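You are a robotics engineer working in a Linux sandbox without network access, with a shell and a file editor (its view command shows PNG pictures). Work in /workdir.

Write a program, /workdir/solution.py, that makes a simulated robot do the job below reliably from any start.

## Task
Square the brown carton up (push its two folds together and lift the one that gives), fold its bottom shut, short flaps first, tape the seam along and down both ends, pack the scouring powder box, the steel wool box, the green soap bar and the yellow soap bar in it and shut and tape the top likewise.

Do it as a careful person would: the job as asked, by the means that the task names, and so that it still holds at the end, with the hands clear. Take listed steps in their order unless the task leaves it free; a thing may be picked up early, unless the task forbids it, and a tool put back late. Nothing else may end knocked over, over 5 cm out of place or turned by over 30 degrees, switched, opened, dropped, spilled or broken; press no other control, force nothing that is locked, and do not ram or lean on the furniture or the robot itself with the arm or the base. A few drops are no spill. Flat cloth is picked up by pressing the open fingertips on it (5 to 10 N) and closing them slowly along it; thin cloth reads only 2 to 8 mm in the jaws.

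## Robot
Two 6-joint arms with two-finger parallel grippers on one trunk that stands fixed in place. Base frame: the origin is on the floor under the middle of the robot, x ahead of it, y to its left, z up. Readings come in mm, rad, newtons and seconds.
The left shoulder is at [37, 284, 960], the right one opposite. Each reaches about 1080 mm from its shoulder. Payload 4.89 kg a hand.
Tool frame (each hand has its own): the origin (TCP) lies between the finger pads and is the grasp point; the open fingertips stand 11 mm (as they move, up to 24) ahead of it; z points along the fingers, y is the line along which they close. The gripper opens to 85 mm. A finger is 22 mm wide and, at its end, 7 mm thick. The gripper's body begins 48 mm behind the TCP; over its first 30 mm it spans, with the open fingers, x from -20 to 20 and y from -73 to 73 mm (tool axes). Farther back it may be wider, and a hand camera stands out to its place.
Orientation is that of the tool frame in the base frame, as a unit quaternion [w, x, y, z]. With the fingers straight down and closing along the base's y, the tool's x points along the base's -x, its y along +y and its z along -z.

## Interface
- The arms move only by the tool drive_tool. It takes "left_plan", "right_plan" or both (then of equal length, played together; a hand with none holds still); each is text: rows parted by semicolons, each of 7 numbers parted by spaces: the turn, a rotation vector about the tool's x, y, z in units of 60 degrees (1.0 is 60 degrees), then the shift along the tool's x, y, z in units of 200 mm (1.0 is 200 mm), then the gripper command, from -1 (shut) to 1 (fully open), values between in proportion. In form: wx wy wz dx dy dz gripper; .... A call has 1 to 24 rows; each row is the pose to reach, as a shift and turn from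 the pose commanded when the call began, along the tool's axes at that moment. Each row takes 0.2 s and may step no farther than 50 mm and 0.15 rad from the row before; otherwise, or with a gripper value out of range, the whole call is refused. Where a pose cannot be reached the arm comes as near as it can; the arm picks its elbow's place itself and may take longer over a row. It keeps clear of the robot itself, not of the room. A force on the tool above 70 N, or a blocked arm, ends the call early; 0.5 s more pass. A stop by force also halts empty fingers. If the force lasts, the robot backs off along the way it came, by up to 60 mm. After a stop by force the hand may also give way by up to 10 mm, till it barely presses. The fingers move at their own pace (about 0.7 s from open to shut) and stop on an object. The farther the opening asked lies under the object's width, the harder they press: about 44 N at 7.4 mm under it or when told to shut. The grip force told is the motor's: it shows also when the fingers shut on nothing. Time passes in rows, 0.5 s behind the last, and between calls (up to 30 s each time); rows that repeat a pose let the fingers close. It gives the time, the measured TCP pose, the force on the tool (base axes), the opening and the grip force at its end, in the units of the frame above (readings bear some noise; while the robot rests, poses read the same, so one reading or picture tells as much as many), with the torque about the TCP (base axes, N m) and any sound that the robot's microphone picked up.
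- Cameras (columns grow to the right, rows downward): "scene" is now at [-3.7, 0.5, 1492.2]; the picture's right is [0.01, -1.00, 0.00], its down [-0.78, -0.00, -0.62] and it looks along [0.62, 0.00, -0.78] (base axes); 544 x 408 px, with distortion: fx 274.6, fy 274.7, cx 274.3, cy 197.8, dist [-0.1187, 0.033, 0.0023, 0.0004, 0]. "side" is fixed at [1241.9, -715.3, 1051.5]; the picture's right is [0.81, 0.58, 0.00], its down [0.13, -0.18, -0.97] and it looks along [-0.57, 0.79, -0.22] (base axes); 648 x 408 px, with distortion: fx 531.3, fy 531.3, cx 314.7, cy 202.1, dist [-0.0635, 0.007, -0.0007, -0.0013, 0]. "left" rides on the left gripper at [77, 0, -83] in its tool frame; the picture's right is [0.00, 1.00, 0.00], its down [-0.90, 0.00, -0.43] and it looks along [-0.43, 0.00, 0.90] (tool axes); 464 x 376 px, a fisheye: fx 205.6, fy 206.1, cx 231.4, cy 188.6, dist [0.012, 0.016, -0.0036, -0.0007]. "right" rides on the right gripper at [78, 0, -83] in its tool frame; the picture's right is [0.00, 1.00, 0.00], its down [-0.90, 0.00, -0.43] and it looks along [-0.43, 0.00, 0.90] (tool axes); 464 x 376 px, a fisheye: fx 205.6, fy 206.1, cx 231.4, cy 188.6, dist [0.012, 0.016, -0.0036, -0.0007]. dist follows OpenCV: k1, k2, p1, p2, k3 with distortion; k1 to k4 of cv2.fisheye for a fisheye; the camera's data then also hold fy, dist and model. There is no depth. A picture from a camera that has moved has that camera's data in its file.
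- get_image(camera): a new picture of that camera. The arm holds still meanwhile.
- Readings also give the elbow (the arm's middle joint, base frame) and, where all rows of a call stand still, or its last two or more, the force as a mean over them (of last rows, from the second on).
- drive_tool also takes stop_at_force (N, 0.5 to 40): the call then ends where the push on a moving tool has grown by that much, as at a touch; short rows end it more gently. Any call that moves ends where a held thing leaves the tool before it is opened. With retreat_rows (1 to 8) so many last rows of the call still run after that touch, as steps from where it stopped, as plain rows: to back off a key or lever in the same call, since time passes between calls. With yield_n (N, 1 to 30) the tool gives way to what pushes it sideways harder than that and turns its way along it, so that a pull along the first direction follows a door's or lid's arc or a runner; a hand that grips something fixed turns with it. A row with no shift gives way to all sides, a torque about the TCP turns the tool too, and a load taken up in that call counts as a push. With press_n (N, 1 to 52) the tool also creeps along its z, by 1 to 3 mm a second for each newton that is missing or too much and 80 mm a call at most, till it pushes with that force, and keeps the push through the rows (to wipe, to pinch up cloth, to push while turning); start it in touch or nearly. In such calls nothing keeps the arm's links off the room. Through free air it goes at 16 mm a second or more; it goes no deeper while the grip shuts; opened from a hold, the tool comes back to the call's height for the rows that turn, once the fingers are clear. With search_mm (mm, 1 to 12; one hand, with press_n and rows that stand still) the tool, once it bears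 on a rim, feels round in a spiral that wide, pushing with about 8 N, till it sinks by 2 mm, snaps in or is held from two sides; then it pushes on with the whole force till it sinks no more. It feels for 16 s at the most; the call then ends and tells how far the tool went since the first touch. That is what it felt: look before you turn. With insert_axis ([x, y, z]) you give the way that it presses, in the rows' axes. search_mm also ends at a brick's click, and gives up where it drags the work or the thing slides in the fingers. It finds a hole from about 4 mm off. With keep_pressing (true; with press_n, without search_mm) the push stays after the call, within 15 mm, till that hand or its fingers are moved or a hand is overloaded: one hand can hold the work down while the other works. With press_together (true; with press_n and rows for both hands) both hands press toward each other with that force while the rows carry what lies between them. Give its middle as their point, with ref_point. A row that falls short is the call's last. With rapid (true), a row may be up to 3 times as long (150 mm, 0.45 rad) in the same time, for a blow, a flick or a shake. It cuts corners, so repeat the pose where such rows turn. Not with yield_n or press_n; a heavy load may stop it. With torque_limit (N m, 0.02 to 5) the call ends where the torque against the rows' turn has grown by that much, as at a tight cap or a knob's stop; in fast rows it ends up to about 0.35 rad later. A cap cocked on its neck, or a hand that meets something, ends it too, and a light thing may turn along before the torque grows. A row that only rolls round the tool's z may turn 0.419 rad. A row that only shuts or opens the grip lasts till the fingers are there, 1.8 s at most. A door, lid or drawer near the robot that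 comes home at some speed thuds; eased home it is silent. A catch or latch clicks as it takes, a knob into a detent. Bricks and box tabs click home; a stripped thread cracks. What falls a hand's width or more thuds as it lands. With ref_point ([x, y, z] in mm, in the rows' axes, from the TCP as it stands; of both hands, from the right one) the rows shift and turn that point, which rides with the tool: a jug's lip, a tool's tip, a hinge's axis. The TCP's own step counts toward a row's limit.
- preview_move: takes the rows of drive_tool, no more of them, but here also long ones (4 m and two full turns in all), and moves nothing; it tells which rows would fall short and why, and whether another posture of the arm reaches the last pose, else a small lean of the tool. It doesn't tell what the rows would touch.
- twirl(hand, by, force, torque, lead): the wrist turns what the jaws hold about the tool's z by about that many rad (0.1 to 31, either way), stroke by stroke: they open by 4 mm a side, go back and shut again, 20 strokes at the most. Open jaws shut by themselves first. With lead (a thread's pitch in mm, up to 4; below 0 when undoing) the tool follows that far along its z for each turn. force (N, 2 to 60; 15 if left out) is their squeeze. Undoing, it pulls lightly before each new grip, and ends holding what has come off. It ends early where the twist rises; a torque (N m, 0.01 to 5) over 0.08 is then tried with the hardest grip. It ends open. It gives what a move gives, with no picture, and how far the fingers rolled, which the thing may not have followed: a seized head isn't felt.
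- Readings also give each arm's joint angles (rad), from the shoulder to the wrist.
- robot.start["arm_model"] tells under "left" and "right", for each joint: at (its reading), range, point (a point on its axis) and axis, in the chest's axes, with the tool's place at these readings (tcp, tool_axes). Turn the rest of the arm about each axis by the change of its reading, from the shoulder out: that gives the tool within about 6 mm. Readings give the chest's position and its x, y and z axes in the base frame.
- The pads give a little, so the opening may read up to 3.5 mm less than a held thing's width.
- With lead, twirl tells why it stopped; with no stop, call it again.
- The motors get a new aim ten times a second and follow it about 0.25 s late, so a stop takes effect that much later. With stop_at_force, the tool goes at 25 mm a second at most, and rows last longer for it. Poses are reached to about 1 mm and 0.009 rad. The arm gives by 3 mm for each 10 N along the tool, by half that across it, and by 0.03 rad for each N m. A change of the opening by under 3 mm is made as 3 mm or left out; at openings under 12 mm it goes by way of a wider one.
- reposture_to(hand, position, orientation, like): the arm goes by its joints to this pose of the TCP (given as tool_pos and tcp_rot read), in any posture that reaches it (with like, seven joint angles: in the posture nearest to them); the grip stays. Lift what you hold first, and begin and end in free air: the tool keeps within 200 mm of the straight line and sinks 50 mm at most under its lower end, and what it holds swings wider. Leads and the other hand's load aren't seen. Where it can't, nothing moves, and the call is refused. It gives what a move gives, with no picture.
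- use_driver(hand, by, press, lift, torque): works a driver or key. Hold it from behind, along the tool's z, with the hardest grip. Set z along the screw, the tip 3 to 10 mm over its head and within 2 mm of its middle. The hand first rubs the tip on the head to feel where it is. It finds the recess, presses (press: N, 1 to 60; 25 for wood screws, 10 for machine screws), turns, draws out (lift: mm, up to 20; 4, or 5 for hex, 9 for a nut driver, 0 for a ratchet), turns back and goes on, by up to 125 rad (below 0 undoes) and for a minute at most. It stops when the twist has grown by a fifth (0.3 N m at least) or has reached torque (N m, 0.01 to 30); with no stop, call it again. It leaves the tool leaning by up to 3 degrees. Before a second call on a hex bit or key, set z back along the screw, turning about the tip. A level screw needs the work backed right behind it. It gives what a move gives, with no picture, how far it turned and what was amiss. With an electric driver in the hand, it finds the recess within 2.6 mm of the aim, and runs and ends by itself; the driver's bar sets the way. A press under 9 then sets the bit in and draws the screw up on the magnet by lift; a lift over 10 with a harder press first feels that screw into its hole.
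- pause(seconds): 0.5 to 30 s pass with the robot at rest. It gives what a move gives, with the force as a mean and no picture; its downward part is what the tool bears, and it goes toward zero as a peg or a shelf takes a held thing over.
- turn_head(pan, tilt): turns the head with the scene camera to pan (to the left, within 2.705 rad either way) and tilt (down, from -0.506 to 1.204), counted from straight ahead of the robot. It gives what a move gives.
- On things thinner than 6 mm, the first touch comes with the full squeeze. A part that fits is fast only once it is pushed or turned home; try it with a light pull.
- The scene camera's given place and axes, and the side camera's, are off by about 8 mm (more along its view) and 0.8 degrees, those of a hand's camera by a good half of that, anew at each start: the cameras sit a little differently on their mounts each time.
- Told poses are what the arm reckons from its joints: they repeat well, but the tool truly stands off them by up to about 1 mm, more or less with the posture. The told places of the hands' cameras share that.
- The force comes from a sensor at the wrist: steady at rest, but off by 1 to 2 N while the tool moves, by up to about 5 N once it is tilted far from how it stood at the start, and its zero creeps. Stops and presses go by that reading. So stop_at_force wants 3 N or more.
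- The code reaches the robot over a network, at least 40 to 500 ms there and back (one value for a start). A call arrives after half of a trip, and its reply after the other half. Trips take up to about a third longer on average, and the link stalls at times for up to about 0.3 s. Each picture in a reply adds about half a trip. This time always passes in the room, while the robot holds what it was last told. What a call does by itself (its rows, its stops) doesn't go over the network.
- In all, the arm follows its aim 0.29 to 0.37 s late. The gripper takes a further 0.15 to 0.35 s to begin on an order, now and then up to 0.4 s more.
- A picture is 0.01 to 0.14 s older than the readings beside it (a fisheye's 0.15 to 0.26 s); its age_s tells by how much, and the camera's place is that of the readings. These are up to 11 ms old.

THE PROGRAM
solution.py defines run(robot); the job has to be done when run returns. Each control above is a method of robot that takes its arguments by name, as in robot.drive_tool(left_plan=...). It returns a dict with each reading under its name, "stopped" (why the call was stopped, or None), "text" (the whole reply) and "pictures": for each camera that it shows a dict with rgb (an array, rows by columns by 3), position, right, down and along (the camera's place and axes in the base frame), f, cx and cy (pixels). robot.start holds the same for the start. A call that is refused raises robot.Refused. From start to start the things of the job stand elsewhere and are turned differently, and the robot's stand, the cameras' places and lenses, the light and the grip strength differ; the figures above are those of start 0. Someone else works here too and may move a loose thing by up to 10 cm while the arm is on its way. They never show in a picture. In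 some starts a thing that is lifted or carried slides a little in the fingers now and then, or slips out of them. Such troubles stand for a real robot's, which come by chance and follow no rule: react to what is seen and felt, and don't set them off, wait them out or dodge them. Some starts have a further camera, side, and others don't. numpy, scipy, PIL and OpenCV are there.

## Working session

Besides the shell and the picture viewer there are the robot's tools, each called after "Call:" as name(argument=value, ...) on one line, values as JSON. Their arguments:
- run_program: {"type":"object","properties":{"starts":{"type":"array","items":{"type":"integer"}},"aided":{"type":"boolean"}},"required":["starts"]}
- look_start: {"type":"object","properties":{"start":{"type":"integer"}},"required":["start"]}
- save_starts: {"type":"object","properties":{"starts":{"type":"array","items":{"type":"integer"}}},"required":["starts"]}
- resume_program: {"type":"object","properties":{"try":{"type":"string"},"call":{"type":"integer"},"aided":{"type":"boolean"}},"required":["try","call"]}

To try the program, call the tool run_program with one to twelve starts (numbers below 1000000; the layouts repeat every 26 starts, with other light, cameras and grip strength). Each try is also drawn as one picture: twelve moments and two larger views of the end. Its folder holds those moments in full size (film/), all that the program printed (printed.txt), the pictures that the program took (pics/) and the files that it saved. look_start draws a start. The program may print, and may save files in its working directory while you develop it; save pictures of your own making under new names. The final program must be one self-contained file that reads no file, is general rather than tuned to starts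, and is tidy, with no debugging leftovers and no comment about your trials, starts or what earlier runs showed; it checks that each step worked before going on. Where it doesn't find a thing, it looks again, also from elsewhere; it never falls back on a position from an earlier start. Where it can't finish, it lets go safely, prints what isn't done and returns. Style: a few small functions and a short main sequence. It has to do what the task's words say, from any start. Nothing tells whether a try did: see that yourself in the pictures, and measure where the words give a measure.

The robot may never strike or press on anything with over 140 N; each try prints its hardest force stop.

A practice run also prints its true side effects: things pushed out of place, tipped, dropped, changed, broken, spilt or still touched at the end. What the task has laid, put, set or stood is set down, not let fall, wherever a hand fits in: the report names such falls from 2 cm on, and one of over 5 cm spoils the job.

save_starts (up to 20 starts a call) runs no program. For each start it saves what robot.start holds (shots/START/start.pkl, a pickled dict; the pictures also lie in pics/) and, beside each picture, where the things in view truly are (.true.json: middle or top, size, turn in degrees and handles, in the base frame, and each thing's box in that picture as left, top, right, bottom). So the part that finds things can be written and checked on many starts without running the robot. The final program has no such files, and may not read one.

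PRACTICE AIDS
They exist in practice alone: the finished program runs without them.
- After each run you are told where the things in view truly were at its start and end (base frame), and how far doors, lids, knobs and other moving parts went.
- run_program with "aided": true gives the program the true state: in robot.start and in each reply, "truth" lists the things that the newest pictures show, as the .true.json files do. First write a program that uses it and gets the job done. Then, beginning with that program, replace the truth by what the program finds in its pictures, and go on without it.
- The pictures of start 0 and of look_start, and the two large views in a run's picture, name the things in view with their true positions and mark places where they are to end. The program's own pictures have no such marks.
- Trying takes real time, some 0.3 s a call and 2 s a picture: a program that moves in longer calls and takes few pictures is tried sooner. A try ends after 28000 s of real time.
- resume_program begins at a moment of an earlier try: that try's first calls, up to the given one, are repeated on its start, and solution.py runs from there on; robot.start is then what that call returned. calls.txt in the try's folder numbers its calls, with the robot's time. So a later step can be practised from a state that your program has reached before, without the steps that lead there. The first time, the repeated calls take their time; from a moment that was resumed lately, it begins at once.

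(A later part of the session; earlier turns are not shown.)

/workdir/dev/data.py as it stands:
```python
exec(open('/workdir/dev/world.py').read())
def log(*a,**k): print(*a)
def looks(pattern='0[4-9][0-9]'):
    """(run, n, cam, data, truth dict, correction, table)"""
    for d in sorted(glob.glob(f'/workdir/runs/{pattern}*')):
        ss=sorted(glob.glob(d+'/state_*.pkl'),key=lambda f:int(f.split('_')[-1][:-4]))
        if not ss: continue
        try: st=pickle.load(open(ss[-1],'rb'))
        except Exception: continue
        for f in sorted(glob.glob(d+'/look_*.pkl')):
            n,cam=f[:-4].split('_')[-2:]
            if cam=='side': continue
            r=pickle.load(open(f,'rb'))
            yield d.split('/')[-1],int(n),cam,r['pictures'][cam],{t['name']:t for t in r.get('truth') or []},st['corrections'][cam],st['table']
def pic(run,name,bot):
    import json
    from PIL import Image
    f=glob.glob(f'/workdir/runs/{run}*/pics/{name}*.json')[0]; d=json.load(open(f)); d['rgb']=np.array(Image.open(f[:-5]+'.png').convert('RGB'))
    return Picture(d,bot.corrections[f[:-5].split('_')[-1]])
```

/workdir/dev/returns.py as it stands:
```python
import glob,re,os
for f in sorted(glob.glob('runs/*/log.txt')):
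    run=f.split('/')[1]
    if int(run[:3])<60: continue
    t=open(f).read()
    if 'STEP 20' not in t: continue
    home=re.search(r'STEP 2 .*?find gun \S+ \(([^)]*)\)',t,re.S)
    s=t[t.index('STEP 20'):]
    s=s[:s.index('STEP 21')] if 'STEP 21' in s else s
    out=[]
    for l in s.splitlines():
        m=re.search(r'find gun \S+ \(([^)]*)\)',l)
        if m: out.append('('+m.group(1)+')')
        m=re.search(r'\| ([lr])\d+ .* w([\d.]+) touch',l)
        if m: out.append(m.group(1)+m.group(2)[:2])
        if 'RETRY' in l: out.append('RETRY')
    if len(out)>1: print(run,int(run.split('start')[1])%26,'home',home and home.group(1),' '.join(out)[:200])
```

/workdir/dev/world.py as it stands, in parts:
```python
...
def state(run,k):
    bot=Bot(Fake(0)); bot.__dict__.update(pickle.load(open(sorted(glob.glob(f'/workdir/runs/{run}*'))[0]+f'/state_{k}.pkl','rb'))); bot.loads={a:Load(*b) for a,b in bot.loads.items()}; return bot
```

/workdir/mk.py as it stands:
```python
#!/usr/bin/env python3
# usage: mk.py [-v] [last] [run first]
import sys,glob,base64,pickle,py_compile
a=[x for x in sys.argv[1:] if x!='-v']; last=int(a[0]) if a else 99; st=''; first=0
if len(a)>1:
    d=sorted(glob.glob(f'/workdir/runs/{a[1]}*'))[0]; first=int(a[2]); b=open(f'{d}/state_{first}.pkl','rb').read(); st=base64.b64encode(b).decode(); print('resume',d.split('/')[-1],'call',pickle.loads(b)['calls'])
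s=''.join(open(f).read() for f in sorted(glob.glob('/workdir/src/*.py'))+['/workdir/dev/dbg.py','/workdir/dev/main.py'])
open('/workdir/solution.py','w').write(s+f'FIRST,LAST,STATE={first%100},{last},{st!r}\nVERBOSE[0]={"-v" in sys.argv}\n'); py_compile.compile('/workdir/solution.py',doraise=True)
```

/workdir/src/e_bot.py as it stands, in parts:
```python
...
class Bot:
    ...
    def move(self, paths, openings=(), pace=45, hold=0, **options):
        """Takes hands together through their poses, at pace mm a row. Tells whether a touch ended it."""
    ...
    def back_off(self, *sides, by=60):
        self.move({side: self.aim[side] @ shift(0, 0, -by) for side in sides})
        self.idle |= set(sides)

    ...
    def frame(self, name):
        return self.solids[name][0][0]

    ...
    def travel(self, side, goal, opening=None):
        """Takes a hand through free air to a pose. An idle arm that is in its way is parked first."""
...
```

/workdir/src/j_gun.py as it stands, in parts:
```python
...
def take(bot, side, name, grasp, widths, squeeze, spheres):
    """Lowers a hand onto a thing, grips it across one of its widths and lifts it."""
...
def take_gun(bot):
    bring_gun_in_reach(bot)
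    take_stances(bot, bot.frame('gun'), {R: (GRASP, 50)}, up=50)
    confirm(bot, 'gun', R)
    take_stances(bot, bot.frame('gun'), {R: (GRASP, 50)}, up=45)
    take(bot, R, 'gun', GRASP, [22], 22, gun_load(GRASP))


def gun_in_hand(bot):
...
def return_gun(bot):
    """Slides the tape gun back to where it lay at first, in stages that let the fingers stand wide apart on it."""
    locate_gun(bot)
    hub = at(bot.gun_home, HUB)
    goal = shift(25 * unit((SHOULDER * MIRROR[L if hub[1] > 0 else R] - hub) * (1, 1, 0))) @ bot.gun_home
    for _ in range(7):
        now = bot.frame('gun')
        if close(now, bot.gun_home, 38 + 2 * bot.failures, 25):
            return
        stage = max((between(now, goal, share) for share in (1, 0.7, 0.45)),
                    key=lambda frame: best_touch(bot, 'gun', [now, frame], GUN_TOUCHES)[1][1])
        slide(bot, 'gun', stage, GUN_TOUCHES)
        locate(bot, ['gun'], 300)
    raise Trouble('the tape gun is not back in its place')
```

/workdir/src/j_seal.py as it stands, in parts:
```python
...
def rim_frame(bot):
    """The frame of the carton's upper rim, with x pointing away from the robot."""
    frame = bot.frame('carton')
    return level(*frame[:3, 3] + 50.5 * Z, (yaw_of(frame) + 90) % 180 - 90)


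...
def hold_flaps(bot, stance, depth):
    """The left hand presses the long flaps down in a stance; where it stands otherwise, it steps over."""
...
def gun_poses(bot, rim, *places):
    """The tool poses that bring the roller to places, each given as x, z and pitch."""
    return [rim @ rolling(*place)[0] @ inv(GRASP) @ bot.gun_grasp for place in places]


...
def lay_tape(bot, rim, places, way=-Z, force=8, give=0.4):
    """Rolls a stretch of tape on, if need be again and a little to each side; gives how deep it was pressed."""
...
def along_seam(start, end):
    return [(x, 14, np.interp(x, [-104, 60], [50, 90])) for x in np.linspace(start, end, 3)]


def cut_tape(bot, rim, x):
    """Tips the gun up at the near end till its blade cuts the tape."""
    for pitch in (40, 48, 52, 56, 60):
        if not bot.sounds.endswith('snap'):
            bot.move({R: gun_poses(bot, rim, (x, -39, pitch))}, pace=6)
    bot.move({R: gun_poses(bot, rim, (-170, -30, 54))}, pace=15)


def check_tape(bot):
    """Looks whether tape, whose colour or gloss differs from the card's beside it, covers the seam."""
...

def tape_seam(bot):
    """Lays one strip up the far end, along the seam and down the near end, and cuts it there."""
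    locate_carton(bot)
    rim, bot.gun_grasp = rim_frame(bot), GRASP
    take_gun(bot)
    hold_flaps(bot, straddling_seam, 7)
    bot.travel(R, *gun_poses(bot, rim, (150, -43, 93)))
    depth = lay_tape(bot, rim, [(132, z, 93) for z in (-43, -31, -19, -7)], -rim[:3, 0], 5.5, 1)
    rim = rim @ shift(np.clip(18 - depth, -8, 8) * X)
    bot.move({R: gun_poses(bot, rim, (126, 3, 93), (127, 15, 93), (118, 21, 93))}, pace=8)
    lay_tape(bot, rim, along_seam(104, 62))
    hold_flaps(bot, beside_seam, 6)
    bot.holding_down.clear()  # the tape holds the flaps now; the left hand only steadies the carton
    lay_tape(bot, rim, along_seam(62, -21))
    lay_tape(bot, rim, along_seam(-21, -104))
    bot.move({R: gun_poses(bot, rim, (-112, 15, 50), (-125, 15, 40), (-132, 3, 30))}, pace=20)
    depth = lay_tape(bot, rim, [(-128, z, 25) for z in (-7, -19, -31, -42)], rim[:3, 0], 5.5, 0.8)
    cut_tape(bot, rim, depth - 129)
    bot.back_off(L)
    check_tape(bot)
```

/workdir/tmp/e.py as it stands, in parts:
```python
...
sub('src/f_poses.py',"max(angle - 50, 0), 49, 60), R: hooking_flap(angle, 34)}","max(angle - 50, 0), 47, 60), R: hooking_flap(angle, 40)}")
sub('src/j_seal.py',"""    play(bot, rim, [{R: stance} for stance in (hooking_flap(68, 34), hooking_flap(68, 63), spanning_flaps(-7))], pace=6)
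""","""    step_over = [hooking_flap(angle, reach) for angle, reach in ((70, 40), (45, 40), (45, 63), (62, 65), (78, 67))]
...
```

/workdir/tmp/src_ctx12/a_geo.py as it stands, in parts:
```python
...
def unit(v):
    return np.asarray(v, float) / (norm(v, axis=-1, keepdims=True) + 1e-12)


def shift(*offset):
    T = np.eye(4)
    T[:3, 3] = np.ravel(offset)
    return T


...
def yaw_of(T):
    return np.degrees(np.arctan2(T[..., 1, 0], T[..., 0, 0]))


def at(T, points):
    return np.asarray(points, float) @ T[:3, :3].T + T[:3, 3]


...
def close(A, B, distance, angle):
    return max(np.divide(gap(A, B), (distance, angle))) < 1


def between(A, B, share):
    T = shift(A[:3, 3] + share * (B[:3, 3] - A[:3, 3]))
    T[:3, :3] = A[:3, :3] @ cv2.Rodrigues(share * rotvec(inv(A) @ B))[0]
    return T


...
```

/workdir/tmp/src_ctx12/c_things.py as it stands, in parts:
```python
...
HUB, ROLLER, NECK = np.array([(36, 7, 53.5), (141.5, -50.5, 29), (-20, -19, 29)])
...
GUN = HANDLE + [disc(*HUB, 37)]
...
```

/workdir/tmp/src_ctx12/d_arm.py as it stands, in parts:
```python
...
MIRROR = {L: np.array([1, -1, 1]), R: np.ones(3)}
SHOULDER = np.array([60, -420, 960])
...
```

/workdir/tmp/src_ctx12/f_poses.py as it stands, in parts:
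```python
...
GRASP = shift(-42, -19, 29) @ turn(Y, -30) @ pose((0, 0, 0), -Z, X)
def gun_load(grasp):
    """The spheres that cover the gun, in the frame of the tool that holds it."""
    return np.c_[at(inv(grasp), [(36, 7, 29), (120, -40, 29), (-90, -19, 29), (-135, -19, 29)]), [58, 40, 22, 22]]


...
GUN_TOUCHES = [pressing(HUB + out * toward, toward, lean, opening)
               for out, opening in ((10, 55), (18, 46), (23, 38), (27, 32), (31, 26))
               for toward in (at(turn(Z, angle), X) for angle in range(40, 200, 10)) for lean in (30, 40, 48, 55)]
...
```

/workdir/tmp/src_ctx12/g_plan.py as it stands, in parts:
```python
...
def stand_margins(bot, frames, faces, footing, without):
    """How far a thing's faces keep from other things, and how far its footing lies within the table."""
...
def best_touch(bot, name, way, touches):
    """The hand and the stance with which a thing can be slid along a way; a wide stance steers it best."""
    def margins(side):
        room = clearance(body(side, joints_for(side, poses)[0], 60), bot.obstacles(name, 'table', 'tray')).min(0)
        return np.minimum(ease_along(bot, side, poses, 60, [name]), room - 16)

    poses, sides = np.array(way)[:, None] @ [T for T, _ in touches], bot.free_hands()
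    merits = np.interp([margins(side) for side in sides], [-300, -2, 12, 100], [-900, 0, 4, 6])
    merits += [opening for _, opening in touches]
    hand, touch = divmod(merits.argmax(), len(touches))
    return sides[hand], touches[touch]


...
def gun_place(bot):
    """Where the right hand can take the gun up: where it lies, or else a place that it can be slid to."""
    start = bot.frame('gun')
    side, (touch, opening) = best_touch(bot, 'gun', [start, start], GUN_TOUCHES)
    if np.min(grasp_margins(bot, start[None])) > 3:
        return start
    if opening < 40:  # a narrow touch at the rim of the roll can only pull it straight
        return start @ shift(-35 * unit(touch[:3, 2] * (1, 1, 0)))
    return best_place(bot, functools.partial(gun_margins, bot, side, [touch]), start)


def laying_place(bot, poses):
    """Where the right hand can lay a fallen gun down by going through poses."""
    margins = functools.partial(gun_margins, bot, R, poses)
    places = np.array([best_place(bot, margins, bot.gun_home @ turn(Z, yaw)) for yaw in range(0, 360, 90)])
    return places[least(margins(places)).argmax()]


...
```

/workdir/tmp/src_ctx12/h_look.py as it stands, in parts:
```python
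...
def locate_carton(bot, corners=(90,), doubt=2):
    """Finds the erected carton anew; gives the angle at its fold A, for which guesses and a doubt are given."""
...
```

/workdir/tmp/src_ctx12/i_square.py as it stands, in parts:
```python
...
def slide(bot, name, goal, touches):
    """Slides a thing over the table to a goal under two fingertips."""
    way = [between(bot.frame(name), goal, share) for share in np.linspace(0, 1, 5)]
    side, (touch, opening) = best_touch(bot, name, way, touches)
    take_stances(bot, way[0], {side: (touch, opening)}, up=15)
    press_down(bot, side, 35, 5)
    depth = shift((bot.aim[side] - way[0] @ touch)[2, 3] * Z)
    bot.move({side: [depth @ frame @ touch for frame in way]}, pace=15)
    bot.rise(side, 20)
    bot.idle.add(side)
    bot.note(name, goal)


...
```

```bash
cd /workdir && awk '/^#28[0-9] /,/^#31[0-9] /' runs/088_start95/log.txt | cut -c1-200 | head -60; cat src/k_pack.py
```

```text
#280 t=800 | l7 [ 440  330 1090] F[-0.6  0.3  1.3] w85.1  
#281 t=802 | r1 [762 -28 978] F[-0.4  0.9 -2.3] w54.4g12  
#282 t=811 | r5 [762 -28 775] F[-0.6  0.8 -1.4] w54.4g12 touch 
   lower_good -1.9
#283 t=813 | r3 [762 -28 775] F[-0.5  0.2  0.3] w64.6  
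#284 t=816 | r8 [762 -26 974] F[-0.5  0.8 -0.9] w64.6  
#285 look right
   find_good 0.77
STEP 12 pack the steel wool box call 285 t=816
#286 t=820 | l7 [ 578   82 1080] F[-0.3  0.9  0.9] w85.1  
#287 look left
#288 t=823 | r7 [ 657  -51 1125] F[ 0.3  0.2 -0.4] w84.8  
#289 look right
   carton 0.79 [725. -14. 791.] corner 90.6 89.3 e [ 2. -2.  1.] babo=90 ribo=90
#290 t=827 | l5 [453 141 966] F[0.2 0.1 0.4] w85.1  
#291 look left
   find steel wool box 0.64 (480 120 89.0) e(1 -3 -0.0)
   best_grasp right x6 lean-20
#292 t=831 | l6 [ 440  329 1090] F[-0.2  0.   1.1] w85.1  
#293 t=835 | r17 [480 128 843] F[-0.7  1.   0. ] w74.9  
#294 look right
   find steel wool box 0.53 (482 123 88.2) e(2 -0 -0.8)
   best_grasp right x6 lean-20
#295 t=838 | r1 [482 129 818] F[-0.7  0.9  0. ] w74.9  
#296 t=840 | r2 [482 130 795] F[-1.4  0.2  0.7] w75.2 touch 
   RETRY 296 a hand met something where it should move freely
#297 t=842 | l3 [ 440  330 1090] F[0.  1.  0.9] w85.1  
#298 t=843 | l1 [ 429  337 1111] F[-0.1  0.9  0.9] w85.1  
#299 t=844 | l1 [ 429  337 1111] F[-0.1  0.8  0.8] w85.1  
#300 t=846 | r3 [482 130 795] F[-1.2  0.9  0. ] w83.2  
#301 t=847 | r1 [482 138 818] F[-0.7  0.7 -0.6] w83.2  
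#302 t=849 | r4 [482 138 968] F[-0.7  1.  -0.2] w83.2  
#303 t=854 | r18 [ 466 -420 1089] F[0.8 0.8 0.1] w83.2  
#304 t=859 | l11 [ 724  133 1097] F[ 0.3 -0.2  1. ] w85.1  
#305 look left
#306 t=863 | r11 [ 657  -54 1125] F[-0.2  0.4  0.2] w83.2  
#307 look right
   carton 0.84 [725. -13. 791.] corner 90.1 89.3 e [ 2. -2.  1.] babo=90 frbo=90 ribo=90
#308 t=870 | l8 [454 142 967] F[-0.1  0.3  0.5] w85.1  
#309 look left
   find steel wool box 0.73 (425 135 93.8) e(0 -2 -0.2)
   best_grasp right x6 lean-20
#310 t=874 | l6 [ 440  330 1090] F[-0.4  0.7  0.7] w85.1  
# ---------------------------------------------------------------- packing

# The goods go in two stacks on the carton's middle line: distance along it, and height over the table.
SLOTS = dict(zip(GOODS, ((47, 8), (-56, 8), (49, 46), (-53, 44))))
WALLS = ([((x, -95, -103), (x + 30, 95, 76)) for x in (-140, 110)]
         + [((-114, y, -103), (114, y + 4, 76)) for y in (-99, 95)])


def slot_of(bot, name):
    along, height = SLOTS[name]
    return rim_frame(bot) @ shift(along, 0, height - 103)


def best_grasp(bot, name, sides):
    """The hand and the grasp for a good, and whether it goes into its slot turned round."""
    options = list(itertools.product(range(-18, 19, 6), range(-35, 36, 5), (0, 180), (0, 180), (-6, 0, 6)))
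    grasps = np.array([turn(Z, flip) @ shift(along, 0, 10) @ pressing((0, 0, 0), X, lean, 55)[0]
                       for along, lean, flip, _, _ in options])
    turns = np.array([turn(Z, sum(option[3:])) for option in options])
    stations = ([(shift(up * Z) @ bot.frame(name), 'walls') for up in (0, 70)]
                + [(shift(up * Z) @ slot_of(bot, name) @ turns, 'carton') for up in (0, 100, 200)])
    bot.note('walls', rim_frame(bot), WALLS)
    margins = [least([ease(bot, side, frame @ grasps, 65, [name, left_out]) for frame, left_out in stations])
               for side in sides]
    del bot.solids['walls']
    merits = np.minimum(margins, 12) + np.divide(margins, 4) - abs(np.array(options)) @ (0.15, 0.05, 0, 0, 0.5)
    merits[bot.failures % len(sides)] += 4 * bot.failures  # further tries favour each hand in turn
    hand, best = divmod(merits.argmax(), len(options))
    return sides[hand], grasps[best], turns[best]


def open_above(bot, side, name, grasp, up):
    """Brings a hand above a good, opened as wide as the good's neighbours allow."""
    frame, width = bot.frame(name), GOODS[name][1][1]
    tips = hand_spheres(width)[:4]
    room = clearance((at(frame @ grasp, tips[:, :3]), tips[:, 3]), bot.obstacles('table', 'tray', name))
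    take_stances(bot, frame, {side: (grasp, width + np.clip(room, 5, 20 - 2 * bot.failures))}, up)


def take_good(bot, name):
    """Picks a good up; gives the hand, and the pose of its tool in the frame of the good's slot."""
    length, width, height = GOODS[name][1]
    locate(bot, [name], 300)
    side, grasp, _ = best_grasp(bot, name, (L, R))
    open_above(bot, side, name, grasp, 70)
    confirm(bot, name, side)
    side, grasp, turned = best_grasp(bot, name, [side])
    open_above(bot, side, name, grasp, 45)
    spheres = np.c_[at(inv(grasp), [(x * (length / 2 - 22), 0, height / 2) for x in (-1, 1)]), [35, 35]]
    take(bot, side, name, grasp, np.arange(width, height - 3, -3.1), 2.5, spheres)
    return side, turned @ grasp


def lower_good(bot, side, name, grasp):
    """Lowers a good into its slot, a little farther along where it meets an edge; gives where it came to rest."""
    slot = slot_of(bot, name)
    for outward in (0, 7, -7, 14):
        place = slot @ shift(np.sign(SLOTS[name][0]) * outward * X)
        bot.move({side: shift(((bot.aim[side] - place @ grasp)[2, 3] + 5) * Z) @ place @ grasp})
        bot.move({side: shift(-15 * Z) @ place @ grasp}, stop_at_force=4)
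        if close(bot.aim[side], place @ grasp, 12, 10):
            return place
        bot.rise(side, 8)
    raise Trouble(f'the {name} does not go down into the carton')


def seen_in_slot(bot, name, picture):
    place = slot_of(bot, name)[:3, 3]
    return find_good(name, [picture], place[2] - TRAY_FLOOR, place, 45)[0] > 0.52 - 0.04 * bot.failures


def packed_already(bot, name):
    """Whether a good that left the hand over the carton lies in its slot."""
    place = slot_of(bot, name)[:3, 3]
    return (norm((middle(bot, name) - place)[:2]) < 70
            and seen_in_slot(bot, name, look_at(bot, (L, R)[bot.failures % 2], place, 330, 0, slant=0)))


def pack(bot, name):
    locate_carton(bot)
    if packed_already(bot, name):
        return
    carton, over = bot.frame('carton'), shift((205 - SLOTS[name][1]) * Z)
    side, grasp = take_good(bot, name)
    bot.travel(side, over @ slot_of(bot, name) @ grasp)
    locate_carton(bot)
    if close(bot.frame('carton'), carton, 20, 6):  # it has not been moved, and was better seen with empty hands
        bot.note('carton', carton, [OPEN_BOX])
    bot.park(OTHER[side])
    slot = lower_good(bot, side, name, grasp)
    del bot.loads[side]
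    bot.note(name, slot)
    bot.grip(side, bot.width(side) + 10)
    bot.move({side: over @ slot @ grasp}, pace=25)
    bot.idle.add(side)
    if not seen_in_slot(bot, name, bot.look(side)):
        raise Trouble(f'the {name} does not lie in the carton')
```

```bash
cd /workdir && cat dev/world.py | head -40; cat > tmp/ret.py <<'EOF'
exec(open('/workdir/dev/data.py').read())
import time
for run in ('088_start58','088_start99','069_start84','069_start99','064_start73','071_start80'):
    try: bot=state(run,20)
    except Exception as e: print(run,e); continue
    bot.holding_down=set(); 
    hub = at(bot.gun_home, HUB)
    toward=unit((SHOULDER * MIRROR[L if hub[1] > 0 else R] - hub) * (1, 1, 0))
    now=bot.frame('gun')
    print(run,'home',bot.gun_home[:2,3].round(),yaw_of(bot.gun_home).round(),'now',now[:2,3].round(),yaw_of(now).round())
    def op(a,b):
        s,(T,o)=best_touch(bot,'gun',[between(a,b,k) for k in np.linspace(0,1,5)],GUN_TOUCHES); return s[0]+str(o)
    for off in (25,32):
        goal=shift(off*toward)@bot.gun_home
        print(' off',off,'at goal',op(goal,goal),'direct',op(now,goal))
        t=time.time()
        for back in (0,20,40,70):
            print('   back',back,[ (op(now,v),op(v,goal)) for share in (0,.25,.45,.7,1) for v in [shift(-back*X)@between(now,goal,share)]])
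        print(time.time()-t)
EOF
python tmp/ret.py
```

```text
exec(open('/workdir/dev/dv.py').read())
W=pickle.load(open('/workdir/tmp/worlds.pkl','rb'))
class Fake:
    def __init__(s,i): s.start=start(i)
def world(i):
    w=dict(W[i]); T=truth(i); bot=Bot(Fake(i)); tb=w['table']; z=tb[2,3]
    if (inv(tb)@w['leaflet'])[1,1]<0: tb=tb@turn(Z,180)
    p=at(inv(tb),w['tray'][:3,3])[:2]-(152-600,236-400)
    if norm(p)>45: tb=tb@shift(*p,0)
    w['table']=tb; bot.table=z
    for n,F in (('table',tb),('clutter, wall and shelf',tb),('leaflet',w['leaflet']@turn(X,-25)),('tray',w['tray']),('gun',w['gun']),('flat carton',w['flat'])): bot.note(n,F)
    g=GUNS.get(i) or ('red tape gun' in T and (*T['red tape gun']['centre'][:2],T['red tape gun']['yaw']))
    if g: bot.note('gun',level(g[0],g[1],z,yaw_of(w['gun'])+(g[2]-yaw_of(w['gun'])+45)%90-45))
    for n,(_,s) in GOODS.items():
        t=T[n]; bot.note(n,level(*t['centre'][:2],z+4,t['yaw']+90))
    return bot,w
def xy(F): return '(%4.0f %4.0f %4.0f)'%(F[0,3],F[1,3],yaw_of(F))
def names(beats,tag=''):
    out=[]
    for k,b in enumerate(beats):
        for s in b: out+=[f'{tag}{k}{s[0]}']
        if len(b)==2: out.append(f'{tag}{k}sep')
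    return out
def tight(m,nm,k=5):
    m=np.array(m)[:,0]; return ' '.join('%s=%.0f'%(nm[j],m[j]) for j in np.argsort(m)[:k])
GUNS={6:(1106,3,83),8:(1068,193,97),11:(1098,89,105),14:(1047,-74,79),15:(1090,196,112),21:(1100,-64,78),1:(1152,-357,38)}
def face(K): k=abs(K[2,:3]).argmax(); return 'uvw'[k]+'-+'[int(K[2,k]>0)]
def desc(K): return '%s(%.0f %.0f %.0f)'%(face(K),K[0,3],K[1,3],(np.degrees(np.arctan2(*K[1::-1,0 if abs(K[2,0])<.5 else 2]))+90)%180-90)
def why(bot,s,T,o,without=(),load=(),lim=35):
    j,sl=joints_for(s,T); c,r=body(s,j,o,load); out='sl%.0f'%sl
    for n,so in bot.solids.items():
        if n in without: continue
        d=clearance((c[:,None],r[:,None]),so); d[:8]+=100*(n in('table','tray'))
        if d.min()<lim: out+=' %s:%.0f#%d'%(n[:8],d.min(),d.argmin())
    return out
def state(run,k):
    bot=Bot(Fake(0)); bot.__dict__.update(pickle.load(open(sorted(glob.glob(f'/workdir/runs/{run}*'))[0]+f'/state_{k}.pkl','rb'))); bot.loads={a:Load(*b) for a,b in bot.loads.items()}; return bot
088_start58 home [1116.   13.] 81.0 now [1040. -126.] 56.0
 off 25 at goal l55 direct l38
   back 0 [('r55', 'l38'), ('r55', 'l38'), ('r46', 'l46'), ('l26', 'l55'), ('l38', 'l55')]
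   back 20 [('r55', 'l26'), ('r55', 'l38'), ('r55', 'l55'), ('r46', 'l55'), ('l38', 'l55')]
   back 40 [('r55', 'l46'), ('r55', 'l38'), ('r55', 'l38'), ('r55', 'l55'), ('r26', 'l55')]
   back 70 [('r55', 'l55'), ('r55', 'l46'), ('r55', 'l46'), ('r55', 'l38'), ('r46', 'l55')]
7.61070704460144
 off 32 at goal l55 direct l46
   back 0 [('r55', 'l46'), ('r55', 'l46'), ('r46', 'l46'), ('r26', 'l55'), ('l46', 'l55')]
   back 20 [('r55', 'l26'), ('r55', 'l46'), ('r55', 'l46'), ('r46', 'l55'), ('r46', 'l55')]
   back 40 [('r55', 'l46'), ('r55', 'l46'), ('r55', 'l46'), ('r55', 'l55'), ('r46', 'l55')]
   back 70 [('r55', 'l55'), ('r55', 'l55'), ('r55', 'l55'), ('r55', 'l46'), ('r55', 'l55')]
7.348106384277344
088_start99 home [1098.  -61.] 78.0 now [1021.  -69.] 50.0
 off 25 at goal r46 direct r46
   back 0 [('r55', 'r46'), ('r55', 'r46'), ('r55', 'r46'), ('r55', 'r46'), ('r46', 'r46')]
   back 20 [('r55', 'r46'), ('r55', 'r46'), ('r55', 'r46'), ('r55', 'r46'), ('r55', 'r46')]
   back 40 [('r55', 'r46'), ('r55', 'r46'), ('r55', 'r46'), ('r55', 'r46'), ('r55', 'r46')]
   back 70 [('r55', 'r46'), ('r55', 'r46'), ('r55', 'r46'), ('r55', 'r46'), ('r55', 'r46')]
7.859996557235718
 off 32 at goal r55 direct r55
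   back 0 [('r55', 'r55'), ('r55', 'r55'), ('r55', 'r55'), ('r55', 'r55'), ('r55', 'r55')]
   back 20 [('r55', 'r55'), ('r55', 'r55'), ('r55', 'r55'), ('r55', 'r55'), ('r55', 'r55')]
   back 40 [('r55', 'r55'), ('r55', 'r55'), ('r55', 'r55'), ('r55', 'r55'), ('r55', 'r46')]
   back 70 [('r55', 'r55'), ('r55', 'r55'), ('r55', 'r55'), ('r55', 'r46'), ('r55', 'r55')]
7.95789909362793
069_start84 home [1114.    8.] 80.0 now [1042. -126.] 54.0
 off 25 at goal l55 direct l26
   back 0 [('r55', 'l26'), ('r55', 'l38'), ('r46', 'l46'), ('r26', 'l55'), ('l26', 'l55')]
   back 20 [('r55', 'l46'), ('r55', 'l55'), ('r55', 'l55'), ('r46', 'l55'), ('l26', 'l55')]
   back 40 [('r55', 'l38'), ('r55', 'l38'), ('r55', 'l55'), ('r55', 'l55'), ('l26', 'l55')]
   back 70 [('r55', 'l46'), ('r55', 'l46'), ('r55', 'l55'), ('r55', 'l55'), ('r55', 'l55')]
7.342167377471924
 off 32 at goal l55 direct l26
   back 0 [('r55', 'l26'), ('r55', 'l38'), ('r55', 'l55'), ('r26', 'l55'), ('l26', 'l55')]
   back 20 [('r55', 'l46'), ('r55', 'l55'), ('r55', 'l55'), ('r46', 'l55'), ('l26', 'l55')]
   back 40 [('r55', 'l46'), ('r55', 'l46'), ('r55', 'l55'), ('r55', 'l55'), ('r26', 'l55')]
   back 70 [('r55', 'l46'), ('r55', 'l55'), ('r55', 'l55'), ('r55', 'l55'), ('r46', 'l55')]
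7.696039199829102
069_start99 home [1097.  -61.] 78.0 now [ 971. -149.] 61.0
 off 25 at goal r46 direct r55
   back 0 [('r55', 'r55'), ('r55', 'r26'), ('r55', 'r46'), ('r55', 'r46'), ('r55', 'r46')]
   back 20 [('r55', 'r55'), ('r55', 'r38'), ('r55', 'r26'), ('r55', 'r46'), ('l46', 'r46')]
   back 40 [('r55', 'l55'), ('r55', 'r55'), ('r55', 'r32'), ('r55', 'r46'), ('r55', 'r46')]
   back 70 [('l55', 'l55'), ('r55', 'l55'), ('r55', 'r55'), ('r55', 'r26'), ('r55', 'r46')]
8.562010288238525
 off 32 at goal r55 direct r38
   back 0 [('r55', 'r38'), ('r55', 'r38'), ('r55', 'r55'), ('r55', 'r55'), ('r38', 'r55')]
   back 20 [('r55', 'r55'), ('r55', 'r46'), ('r55', 'r38'), ('r55', 'r55'), ('l55', 'r55')]
   back 40 [('r55', 'l38'), ('r55', 'r55'), ('r55', 'r46'), ('r55', 'r55'), ('r55', 'r55')]
   back 70 [('l55', 'r55'), ('r55', 'l46'), ('l55', 'r55'), ('r55', 'r38'), ('r55', 'r55')]
8.549438714981079
064_start73 home [1099.  -61.] 78.0 now [1014. -147.] 46.0
 off 25 at goal r46 direct r46
   back 0 [('r55', 'r46'), ('r55', 'r46'), ('r55', 'r46'), ('r55', 'r46'), ('r46', 'r46')]
   back 20 [('r55', 'r38'), ('r55', 'r46'), ('r55', 'r46'), ('r55', 'r46'), ('r55', 'r46')]
   back 40 [('r55', 'r46'), ('r55', 'r46'), ('r55', 'r38'), ('r55', 'r46'), ('r55', 'r46')]
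   back 70 [('r55', 'l38'), ('r55', 'l38'), ('r55', 'l38'), ('r55', 'r46'), ('r55', 'r38')]
7.584138870239258
 off 32 at goal r55 direct r55
   back 0 [('r55', 'r55'), ('r55', 'r55'), ('r55', 'r55'), ('r55', 'r55'), ('r55', 'r55')]
   back 20 [('r55', 'r55'), ('r55', 'r55'), ('r55', 'r55'), ('r55', 'r55'), ('r55', 'r55')]
   back 40 [('r55', 'r55'), ('r55', 'r55'), ('r55', 'r46'), ('r55', 'r55'), ('r55', 'r55')]
   back 70 [('r55', 'l46'), ('r55', 'l46'), ('r55', 'l38'), ('r55', 'r55'), ('r55', 'r55')]
7.727998733520508
071_start80 home [1071.   43.] 86.0 now [1022. -104.] 63.0
 off 25 at goal l55 direct l46
   back 0 [('r55', 'l46'), ('r55', 'l55'), ('r55', 'l55'), ('r46', 'l55'), ('l46', 'l55')]
   back 20 [('r55', 'l32'), ('r55', 'l55'), ('r55', 'l55'), ('r55', 'l55'), ('l46', 'l55')]
   back 40 [('r55', 'l55'), ('r55', 'l55'), ('r55', 'l55'), ('r55', 'l55'), ('l46', 'l55')]
   back 70 [('r55', 'l55'), ('r55', 'l55'), ('r55', 'l55'), ('r55', 'l55'), ('r55', 'l55')]
8.133484363555908
 off 32 at goal l55 direct l46
   back 0 [('r55', 'l46'), ('r55', 'l55'), ('r55', 'l55'), ('l46', 'l55'), ('l46', 'l55')]
   back 20 [('r55', 'l32'), ('r55', 'l55'), ('r55', 'l55'), ('r55', 'l55'), ('l46', 'l55')]
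   back 40 [('r55', 'l55'), ('r55', 'l55'), ('r55', 'l55'), ('r55', 'l55'), ('r55', 'l55')]
   back 70 [('r55', 'l55'), ('r55', 'l55'), ('r55', 'l55'), ('r55', 'l55'), ('r55', 'l55')]
8.040921449661255
```

```bash
cd /workdir && cp -r src tmp/src_ctx13a && python - <<'EOF'
import re
def sub(f,a,b):
    s=open(f).read(); assert s.count(a)==1,(f,a,s.count(a)); open(f,'w').write(s.replace(a,b))
sub('src/g_plan.py','''    """The hand and the stance with which a thing can be slid along a way; a wide stance steers it best."""''',
 '''    """How well, by which hand and in which stance a thing can be slid along a way; a wide stance steers it best."""''')
sub('src/g_plan.py','''    return sides[hand], touches[touch]''','''    return merits.max(), sides[hand], touches[touch]''')
sub('src/g_plan.py','''    side, (touch, opening) = best_touch(bot, 'gun', [start, start], GUN_TOUCHES)''','''    _, side, (touch, opening) = best_touch(bot, 'gun', [start, start], GUN_TOUCHES)''')
sub('src/i_square.py','''    side, (touch, opening) = best_touch(bot, name, way, touches)''','''    _, side, (touch, opening) = best_touch(bot, name, way, touches)''')
sub('src/g_plan.py','''def laying_place(bot, poses):''','''def next_stage(bot, goal):
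    """Where to slide the gun next on its way to a goal, such that the fingers can stand wide apart on it."""
    def merit(*way):
        return best_touch(bot, 'gun', way, GUN_TOUCHES)[0]

    start = bot.frame('gun')
    if merit(start, goal) > min(50, merit(goal, goal) - 4):
        return goal
    stages = np.array([shift(x * X) @ between(start, goal, share) for x in (-20, -45) for share in (0.7, 0.5, 0.3)])
    room = stand_margins(bot, stages, GUN, GUN[-1], ['gun'])[0]
    return stages[np.argmax(np.minimum(room, 10) + [merit(start, stage) + merit(stage, goal) for stage in stages])]


def laying_place(bot, poses):''')
sub('src/j_gun.py','''    """Slides the tape gun back to where it lay at first, in stages that let the fingers stand wide apart on it."""''',
 '''    """Slides the tape gun back to where it lay at first; that may be at the very end of the arms' reach."""''')
sub('src/j_gun.py','''    goal = shift(25 * unit(''','''    goal = shift(28 * unit(''')
sub('src/j_gun.py','''        now = bot.frame('gun')
        if close(now, bot.gun_home, 38 + 2 * bot.failures, 25):
            return
        stage = max((between(now, goal, share) for share in (1, 0.7, 0.45)),
                    key=lambda frame: best_touch(bot, 'gun', [now, frame], GUN_TOUCHES)[1][1])
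        slide(bot, 'gun', stage, GUN_TOUCHES)
''','''        if close(bot.frame('gun'), bot.gun_home, 41 + bot.failures, 25):
            return
        slide(bot, 'gun', next_stage(bot, goal), GUN_TOUCHES)
''')
sub('src/j_seal.py','''def tape_seam(bot):
    """Lays one strip up the far end, along the seam and down the near end, and cuts it there."""
    locate_carton(bot)
    rim, bot.gun_grasp = rim_frame(bot), GRASP
    take_gun(bot)
    hold_flaps(bot, straddling_seam, 7)
    bot.travel(R, *gun_poses(bot, rim, (150, -43, 93)))
    depth = lay_tape(bot, rim, [(132, z, 93) for z in (-43, -31, -19, -7)], -rim[:3, 0], 5.5, 1)
    rim = rim @ shift(np.clip(18 - depth, -8, 8) * X)
    bot.move({R: gun_poses(bot, rim, (126, 3, 93), (127, 15, 93), (118, 21, 93))}, pace=8)
    lay_tape(bot, rim, along_seam(104, 62))
    hold_flaps(bot, beside_seam, 6)
    bot.holding_down.clear()  # the tape holds the flaps now; the left hand only steadies the carton
    lay_tape(bot, rim, along_seam(62, -21))
    lay_tape(bot, rim, along_seam(-21, -104))
    bot.move({R: gun_poses(bot, rim, (-112, 15, 50), (-125, 15, 40), (-132, 3, 30))}, pace=20)
    depth = lay_tape(bot, rim, [(-128, z, 25) for z in (-7, -19, -31, -42)], rim[:3, 0], 5.5, 0.8)
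    cut_tape(bot, rim, depth - 129)
    bot.back_off(L)
    check_tape(bot)
''','''def begin_strip(bot, rim):
    """Lays tape up the far end and onto the seam; gives the rim's frame as the roller has felt it."""
    bot.travel(R, *gun_poses(bot, rim, (150, -43, 93)))
    depth = lay_tape(bot, rim, [(132, z, 93) for z in (-43, -31, -19, -7)], -rim[:3, 0], 5.5, 1)
    rim = rim @ shift(np.clip(18 - depth, -8, 8) * X)
    bot.move({R: gun_poses(bot, rim, (126, 3, 93), (127, 15, 93), (118, 21, 93))}, pace=8)
    lay_tape(bot, rim, along_seam(104, 62))
    return rim


def finish_strip(bot, rim):
    """Lays tape along the rest of the seam and down the near end, and cuts it there."""
    lay_tape(bot, rim, along_seam(62, -21))
    lay_tape(bot, rim, along_seam(-21, -104))
    bot.move({R: gun_poses(bot, rim, (-112, 15, 50), (-125, 15, 40), (-132, 3, 30))}, pace=20)
    depth = lay_tape(bot, rim, [(-128, z, 25) for z in (-7, -19, -31, -42)], rim[:3, 0], 5.5, 0.8)
    cut_tape(bot, rim, depth - 129)


def tape_seam(bot):
    """The right hand lays one strip while the left holds the flaps down and steadies the carton."""
    locate_carton(bot)
    take_gun(bot)
    hold_flaps(bot, straddling_seam, 7)
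    rim = begin_strip(bot, rim_frame(bot))
    try:
        hold_flaps(bot, beside_seam, 6)
        finish_strip(bot, rim)
    finally:
        bot.holding_down.clear()  # the start of the strip is enough to hold the flaps
    bot.back_off(L)
    check_tape(bot)
''')
sub('src/j_gun.py','''    take(bot, R, 'gun', GRASP, [22], 22, gun_load(GRASP))
''','''    take(bot, R, 'gun', GRASP, [22], 22, gun_load(GRASP))
    bot.gun_grasp = GRASP
''')
EOF
awk 'length>120' src/*.py; grep -n "best_touch" dev/*.py | head; grep -c "held thing left" runs/088_*/log.txt; ./mk.py 99 088_start58 18
```

```text
runs/088_start114/log.txt:6
runs/088_start20/log.txt:6
runs/088_start58/log.txt:5
runs/088_start95/log.txt:6
runs/088_start99/log.txt:6
resume 088_start58 call 389
```

Call:
resume_program(try="088_start58", call=389, aided=true)

```text
start 58: the program ran to its end; ended at 1289 s after 108 calls; force stops 0; side effects: none; picture: runs/089_start58/film.png
truly, at the start (base frame, mm): brown carton middle [711.0, -17.0, 737.0], turned -1.0 degrees; scouring powder box middle [423.0, 109.0, 758.0], turned -4.0 degrees; brown carton inside top [710.0, -62.0, 813.0], turned -1.0 degrees; steel wool box middle [523.0, 104.0, 757.0], turned 0.0 degrees; green soap bar middle [417.0, -15.0, 754.0], turned -1.0 degrees; yellow soap bar middle [517.0, -20.0, 754.0], turned -6.0 degrees; blue tray middle [470.0, 44.0, 741.0], turned -3.0 degrees; brown carton left top flap middle [678.0, 69.0, 743.0], turned to 0.0 degrees (shut 90.0, open 0.0); brown carton left bottom flap middle [674.0, -101.0, 743.0], turned to 0.0 degrees (shut 90.0, open 0.0); brown carton front top flap middle [713.0, 72.0, 737.0], turned to 0.0 degrees (shut 90.0, open 0.0); checked towel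 middle [542.0, 427.0, 760.0], its own corners [[455.0, 474.0, 736.0], [550.0, 416.0, 736.0], [641.0, 377.0, 736.0], [522.0, 514.0, 736.0]], 23% lying open; brown carton front bottom flap middle [709.0, -106.0, 737.0], turned to 0.0 degrees (shut 90.0, open 0.0); brown carton left wall middle [676.0, -16.0, 743.0], turned to 2.0 degrees (shut 90.0, open 0.0); brown carton back bottom flap middle [859.0, -109.0, 746.0], turned to 0.0 degrees (shut 90.0, open 0.0); brown carton right bottom flap middle [894.0, -106.0, 739.0], turned to -0.0 degrees (shut 90.0, open 0.0); brown carton back top flap middle [863.0, 68.0, 746.0], turned to 0.0 degrees (shut 90.0, open 0.0)
truly, at the end (base frame, mm): brown carton middle [701.0, -99.0, 787.0], turned 155.0 degrees; scouring powder box middle [774.0, -48.0, 761.0], turned -115.0 degrees; brown carton inside top [734.0, -29.0, 743.0], turned 155.0 degrees; steel wool box middle [683.0, -4.0, 760.0], turned -115.0 degrees; green soap bar middle [779.0, -49.0, 795.0], turned 65.0 degrees; yellow soap bar middle [686.0, -6.0, 793.0], turned -115.0 degrees; checked towel middle [542.0, 427.0, 760.0], its own corners [[455.0, 474.0, 736.0], [550.0, 416.0, 736.0], [641.0, 377.0, 736.0], [522.0, 514.0, 736.0]], 23% lying open
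truly, parts that move: brown carton left top flap turns from 90 (shut) to 0 (open) degrees: 0 at the start, 0 to 92.7 on the way, 89.9 at the end; brown carton left bottom flap turns from 90 (shut) to 0 (open) degrees: 0 at the start, 0 to 97 on the way, 89.7 at the end; brown carton front top flap turns from 90 (shut) to 0 (open) degrees: 0 at the start, -0.1 to 90.3 on the way, 90.2 at the end; brown carton front bottom flap turns from 90 (shut) to 0 (open) degrees: 0 at the start, 0 to 90.3 on the way, 90 at the end; brown carton left wall turns from 90 (shut) to 0 (open) degrees: 2 at the start, 2 to 135 on the way, 89.8 at the end; brown carton back bottom flap turns from 90 (shut) to 0 (open) degrees: 0 at the start, -0.2 to 90.4 on the way, 90 at the end; brown carton right bottom flap turns from 90 (shut) to 0 (open) degrees: -0 at the start, -0.1 to 92.8 on the way, 89.7 at the end; brown carton back top flap turns from 90 (shut) to 0 (open) degrees: 0 at the start, -0.6 to 90.5 on the way, 90.3 at the end
ALL DONE t=1289
```

```bash
cd /workdir && python dev/returns.py | tail -1; grep -n "held thing\|roll depth\|RETRY" runs/089_start58/log.txt | cut -c1-170; ./mk.py 99 069_start84 20
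```

```text
089_start58 6 home None (1037 -128 55.4) r55 (1032 -26 71.5) l55 (1085 14 78.4)
33:   roll depth 18.1 s12
46:   roll depth 4.6 s0
47:#428 t=1145 | l1 [673  -1 878] F[-0.5 -0.9 -0.4] w74.4 stopped in row 1 (left hand): the held thing left the tool; the commanded pose is now the  
55:#435 t=1158 | r3 [ 820  -69 1037] F[-0.8  0.5 -4.2] w22.0g38 stopped in row 3 (left hand): the held thing left the tool; the commanded pose is now the  
64:   roll depth 4.9 s0
76:   roll depth 5.3 s0
90:   roll depth 8.0 s12
resume 069_start84 call 449
```

Call:
resume_program(try="069_start84", call=449)

```text
start 84: the program ran to its end; ended at 1189 s after 18 calls; force stops 0; side effects: none; picture: runs/090_start84/film.png
truly, at the start (base frame, mm): brown carton middle [711.0, -17.0, 740.0], turned -1.0 degrees; scouring powder box middle [423.0, 109.0, 761.0], turned -4.0 degrees; brown carton inside top [710.0, -62.0, 816.0], turned -1.0 degrees; steel wool box middle [523.0, 104.0, 760.0], turned 0.0 degrees; green soap bar middle [417.0, -15.0, 757.0], turned -1.0 degrees; yellow soap bar middle [517.0, -20.0, 757.0], turned -6.0 degrees; carton leaflet middle [904.0, 352.0, 870.0], turned -7.0 degrees; checked towel middle [542.0, 427.0, 763.0], its own corners [[455.0, 474.0, 739.0], [550.0, 416.0, 739.0], [641.0, 377.0, 739.0], [522.0, 514.0, 739.0]], 23% lying open; brown carton left bottom flap middle [674.0, -101.0, 746.0], turned to 0.0 degrees (shut 90.0, open 0.0); brown carton front bottom flap middle [709.0, -106.0, 740.0], turned to 0.0 degrees (shut 90.0, open 0.0); brown carton left top flap middle [678.0, 69.0, 746.0], turned to 0.0 degrees (shut 90.0, open 0.0); brown carton front top flap middle [713.0, 72.0, 740.0], turned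 to 0.0 degrees (shut 90.0, open 0.0); brown carton left wall middle [676.0, -16.0, 746.0], turned to 2.0 degrees (shut 90.0, open 0.0); brown carton back top flap middle [863.0, 68.0, 749.0], turned to 0.0 degrees (shut 90.0, open 0.0); brown carton back bottom flap middle [859.0, -109.0, 749.0], turned to 0.0 degrees (shut 90.0, open 0.0); brown carton right top flap middle [898.0, 64.0, 742.0], turned to -0.0 degrees (shut 90.0, open 0.0)
truly, at the end (base frame, mm): brown carton middle [722.0, -120.0, 790.0], turned 153.0 degrees; scouring powder box middle [796.0, -72.0, 764.0], turned -118.0 degrees; brown carton inside top [757.0, -51.0, 746.0], turned 153.0 degrees; steel wool box middle [706.0, -25.0, 763.0], turned -118.0 degrees; green soap bar middle [797.0, -74.0, 798.0], turned 61.0 degrees; yellow soap bar middle [710.0, -25.0, 796.0], turned -118.0 degrees; checked towel middle [542.0, 427.0, 763.0], its own corners [[455.0, 474.0, 739.0], [550.0, 416.0, 739.0], [641.0, 377.0, 739.0], [522.0, 514.0, 739.0]], 23% lying open
truly, parts that move: brown carton left bottom flap turns from 90 (shut) to 0 (open) degrees: 0 at the start, 0 to 98 on the way, 89.7 at the end; brown carton front bottom flap turns from 90 (shut) to 0 (open) degrees: 0 at the start, 0 to 90.3 on the way, 90 at the end; brown carton left top flap turns from 90 (shut) to 0 (open) degrees: 0 at the start, 0 to 91.9 on the way, 90 at the end; brown carton front top flap turns from 90 (shut) to 0 (open) degrees: 0 at the start, 0 to 90.3 on the way, 90.2 at the end; brown carton left wall turns from 90 (shut) to 0 (open) degrees: 2 at the start, 2 to 135 on the way, 88.7 at the end; brown carton back top flap turns from 90 (shut) to 0 (open) degrees: 0 at the start, -0.6 to 90.4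 on the way, 90.3 at the end; brown carton back bottom flap turns from 90 (shut) to 0 (open) degrees: 0 at the start, 0 to 90.4 on the way, 90 at the end; brown carton right top flap turns from 90 (shut) to 0 (open) degrees: -0 at the start, -0 to 98.5 on the way, 90 at the end
ALL DONE t=1189
```

```bash
cd /workdir && python dev/returns.py | tail -1; ./mk.py 99 064_start73 20
```

```text
090_start84 6 home None (1043 -126 54.1) r55 (1035 -86 61.3) l55 (1082 15 74.4)
resume 064_start73 call 436
```

Call:
resume_program(try="064_start73", call=436)

```text
start 73: the program ran to its end; ended at 1154 s after 10 calls; force stops 0; side effects: none; picture: runs/091_start73/film.png
truly, at the start (base frame, mm): brown carton middle [708.0, -122.0, 738.0], turned 12.0 degrees; scouring powder box middle [395.0, 44.0, 759.0], turned -12.0 degrees; brown carton inside top [718.0, -166.0, 815.0], turned 12.0 degrees; steel wool box middle [493.0, 24.0, 758.0], turned -8.0 degrees; green soap bar middle [370.0, -78.0, 755.0], turned -9.0 degrees; yellow soap bar middle [468.0, -98.0, 755.0], turned -14.0 degrees; checked towel middle [521.0, 357.0, 761.0], its own corners [[433.0, 403.0, 737.0], [529.0, 346.0, 737.0], [620.0, 309.0, 737.0], [499.0, 444.0, 737.0]], 23% lying open; brown carton left bottom flap middle [692.0, -213.0, 744.0], turned to 0.0 degrees (shut 90.0, open 0.0); carton leaflet middle [875.0, 276.0, 869.0], turned -5.0 degrees; brown carton front bottom flap middle [728.0, -209.0, 738.0], turned to 0.0 degrees (shut 90.0, open 0.0); brown carton left wall middle [674.0, -130.0, 744.0], turned to 2.0 degrees (shut 90.0, open 0.0); brown carton left top flap middle [656.0, -47.0, 744.0], turned to 0.0 degrees (shut 90.0, open 0.0); brown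 carton front top flap middle [689.0, -35.0, 738.0], turned to 0.0 degrees (shut 90.0, open 0.0); blue tray middle [432.0, -27.0, 743.0], turned -11.0 degrees; brown carton back top flap middle [835.0, -3.0, 747.0], turned to 0.0 degrees (shut 90.0, open 0.0); brown carton back bottom flap middle [874.0, -177.0, 747.0], turned to 0.0 degrees (shut 90.0, open 0.0)
truly, at the end (base frame, mm): brown carton middle [667.0, -180.0, 788.0], turned 155.0 degrees; scouring powder box middle [737.0, -130.0, 762.0], turned -114.0 degrees; brown carton inside top [699.0, -110.0, 744.0], turned 155.0 degrees; steel wool box middle [649.0, -89.0, 761.0], turned -114.0 degrees; green soap bar middle [741.0, -133.0, 796.0], turned 64.0 degrees; yellow soap bar middle [647.0, -88.0, 794.0], turned 65.0 degrees; checked towel middle [521.0, 357.0, 761.0], its own corners [[433.0, 403.0, 737.0], [529.0, 346.0, 737.0], [620.0, 309.0, 737.0], [499.0, 444.0, 737.0]], 23% lying open; brown carton front top flap middle [683.0, -145.0, 839.0], turned to 90.2 degrees (shut 90.0, open 0.0)
truly, parts that move: brown carton left bottom flap turns from 90 (shut) to 0 (open) degrees: 0 at the start, 0 to 97.8 on the way, 89.7 at the end; brown carton front bottom flap turns from 90 (shut) to 0 (open) degrees: 0 at the start, 0 to 90.3 on the way, 90 at the end; brown carton left wall turns from 90 (shut) to 0 (open) degrees: 2 at the start, 2 to 135 on the way, 89 at the end; brown carton left top flap turns from 90 (shut) to 0 (open) degrees: 0 at the start, 0 to 92.2 on the way, 90 at the end; brown carton front top flap turns from 90 (shut) to 0 (open) degrees: 0 at the start, 0 to 90.3 on the way, 90.2 at the end; brown carton back top flap turns from 90 (shut) to 0 (open) degrees: 0 at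 the start, -1.2 to 90.4 on the way, 90.3 at the end; brown carton back bottom flap turns from 90 (shut) to 0 (open) degrees: 0 at the start, 0 to 90.4 on the way, 90 at the end; brown carton back wall turns from 90 (shut) to 0 (open) degrees: 178 at the start, 45 to 178 on the way, 91 at the end
ALL DONE t=1154
```

```bash
cd /workdir && python dev/returns.py | tail -1; awk 'length>120' src/*.py; cat src/*.py > solution.py && python -m py_compile solution.py && (python -m pyflakes solution.py 2>/dev/null || true); python - <<'EOF'
import ast,re,collections
s=open('/workdir/solution.py').read(); t=ast.parse(s)
names=[]
for n in ast.walk(t):
    if isinstance(n,(ast.FunctionDef,ast.ClassDef)): names.append(n.name)
for n in t.body:
    if isinstance(n,ast.Assign):
        for x in ast.walk(ast.Tuple(n.targets,ast.Store())):
            if isinstance(x,ast.Name): names.append(x.id)
print('unused',[n for n in names if len(re.findall(r'\b'+n+r'\b',s))<2])
EOF
cp solution.py tmp/final_092.py; wc -l solution.py
```

```text
091_start73 21 home None (1016 -145 45.7) r45 (1070 -78 71.3)
unused ['run']
1856 solution.py
```

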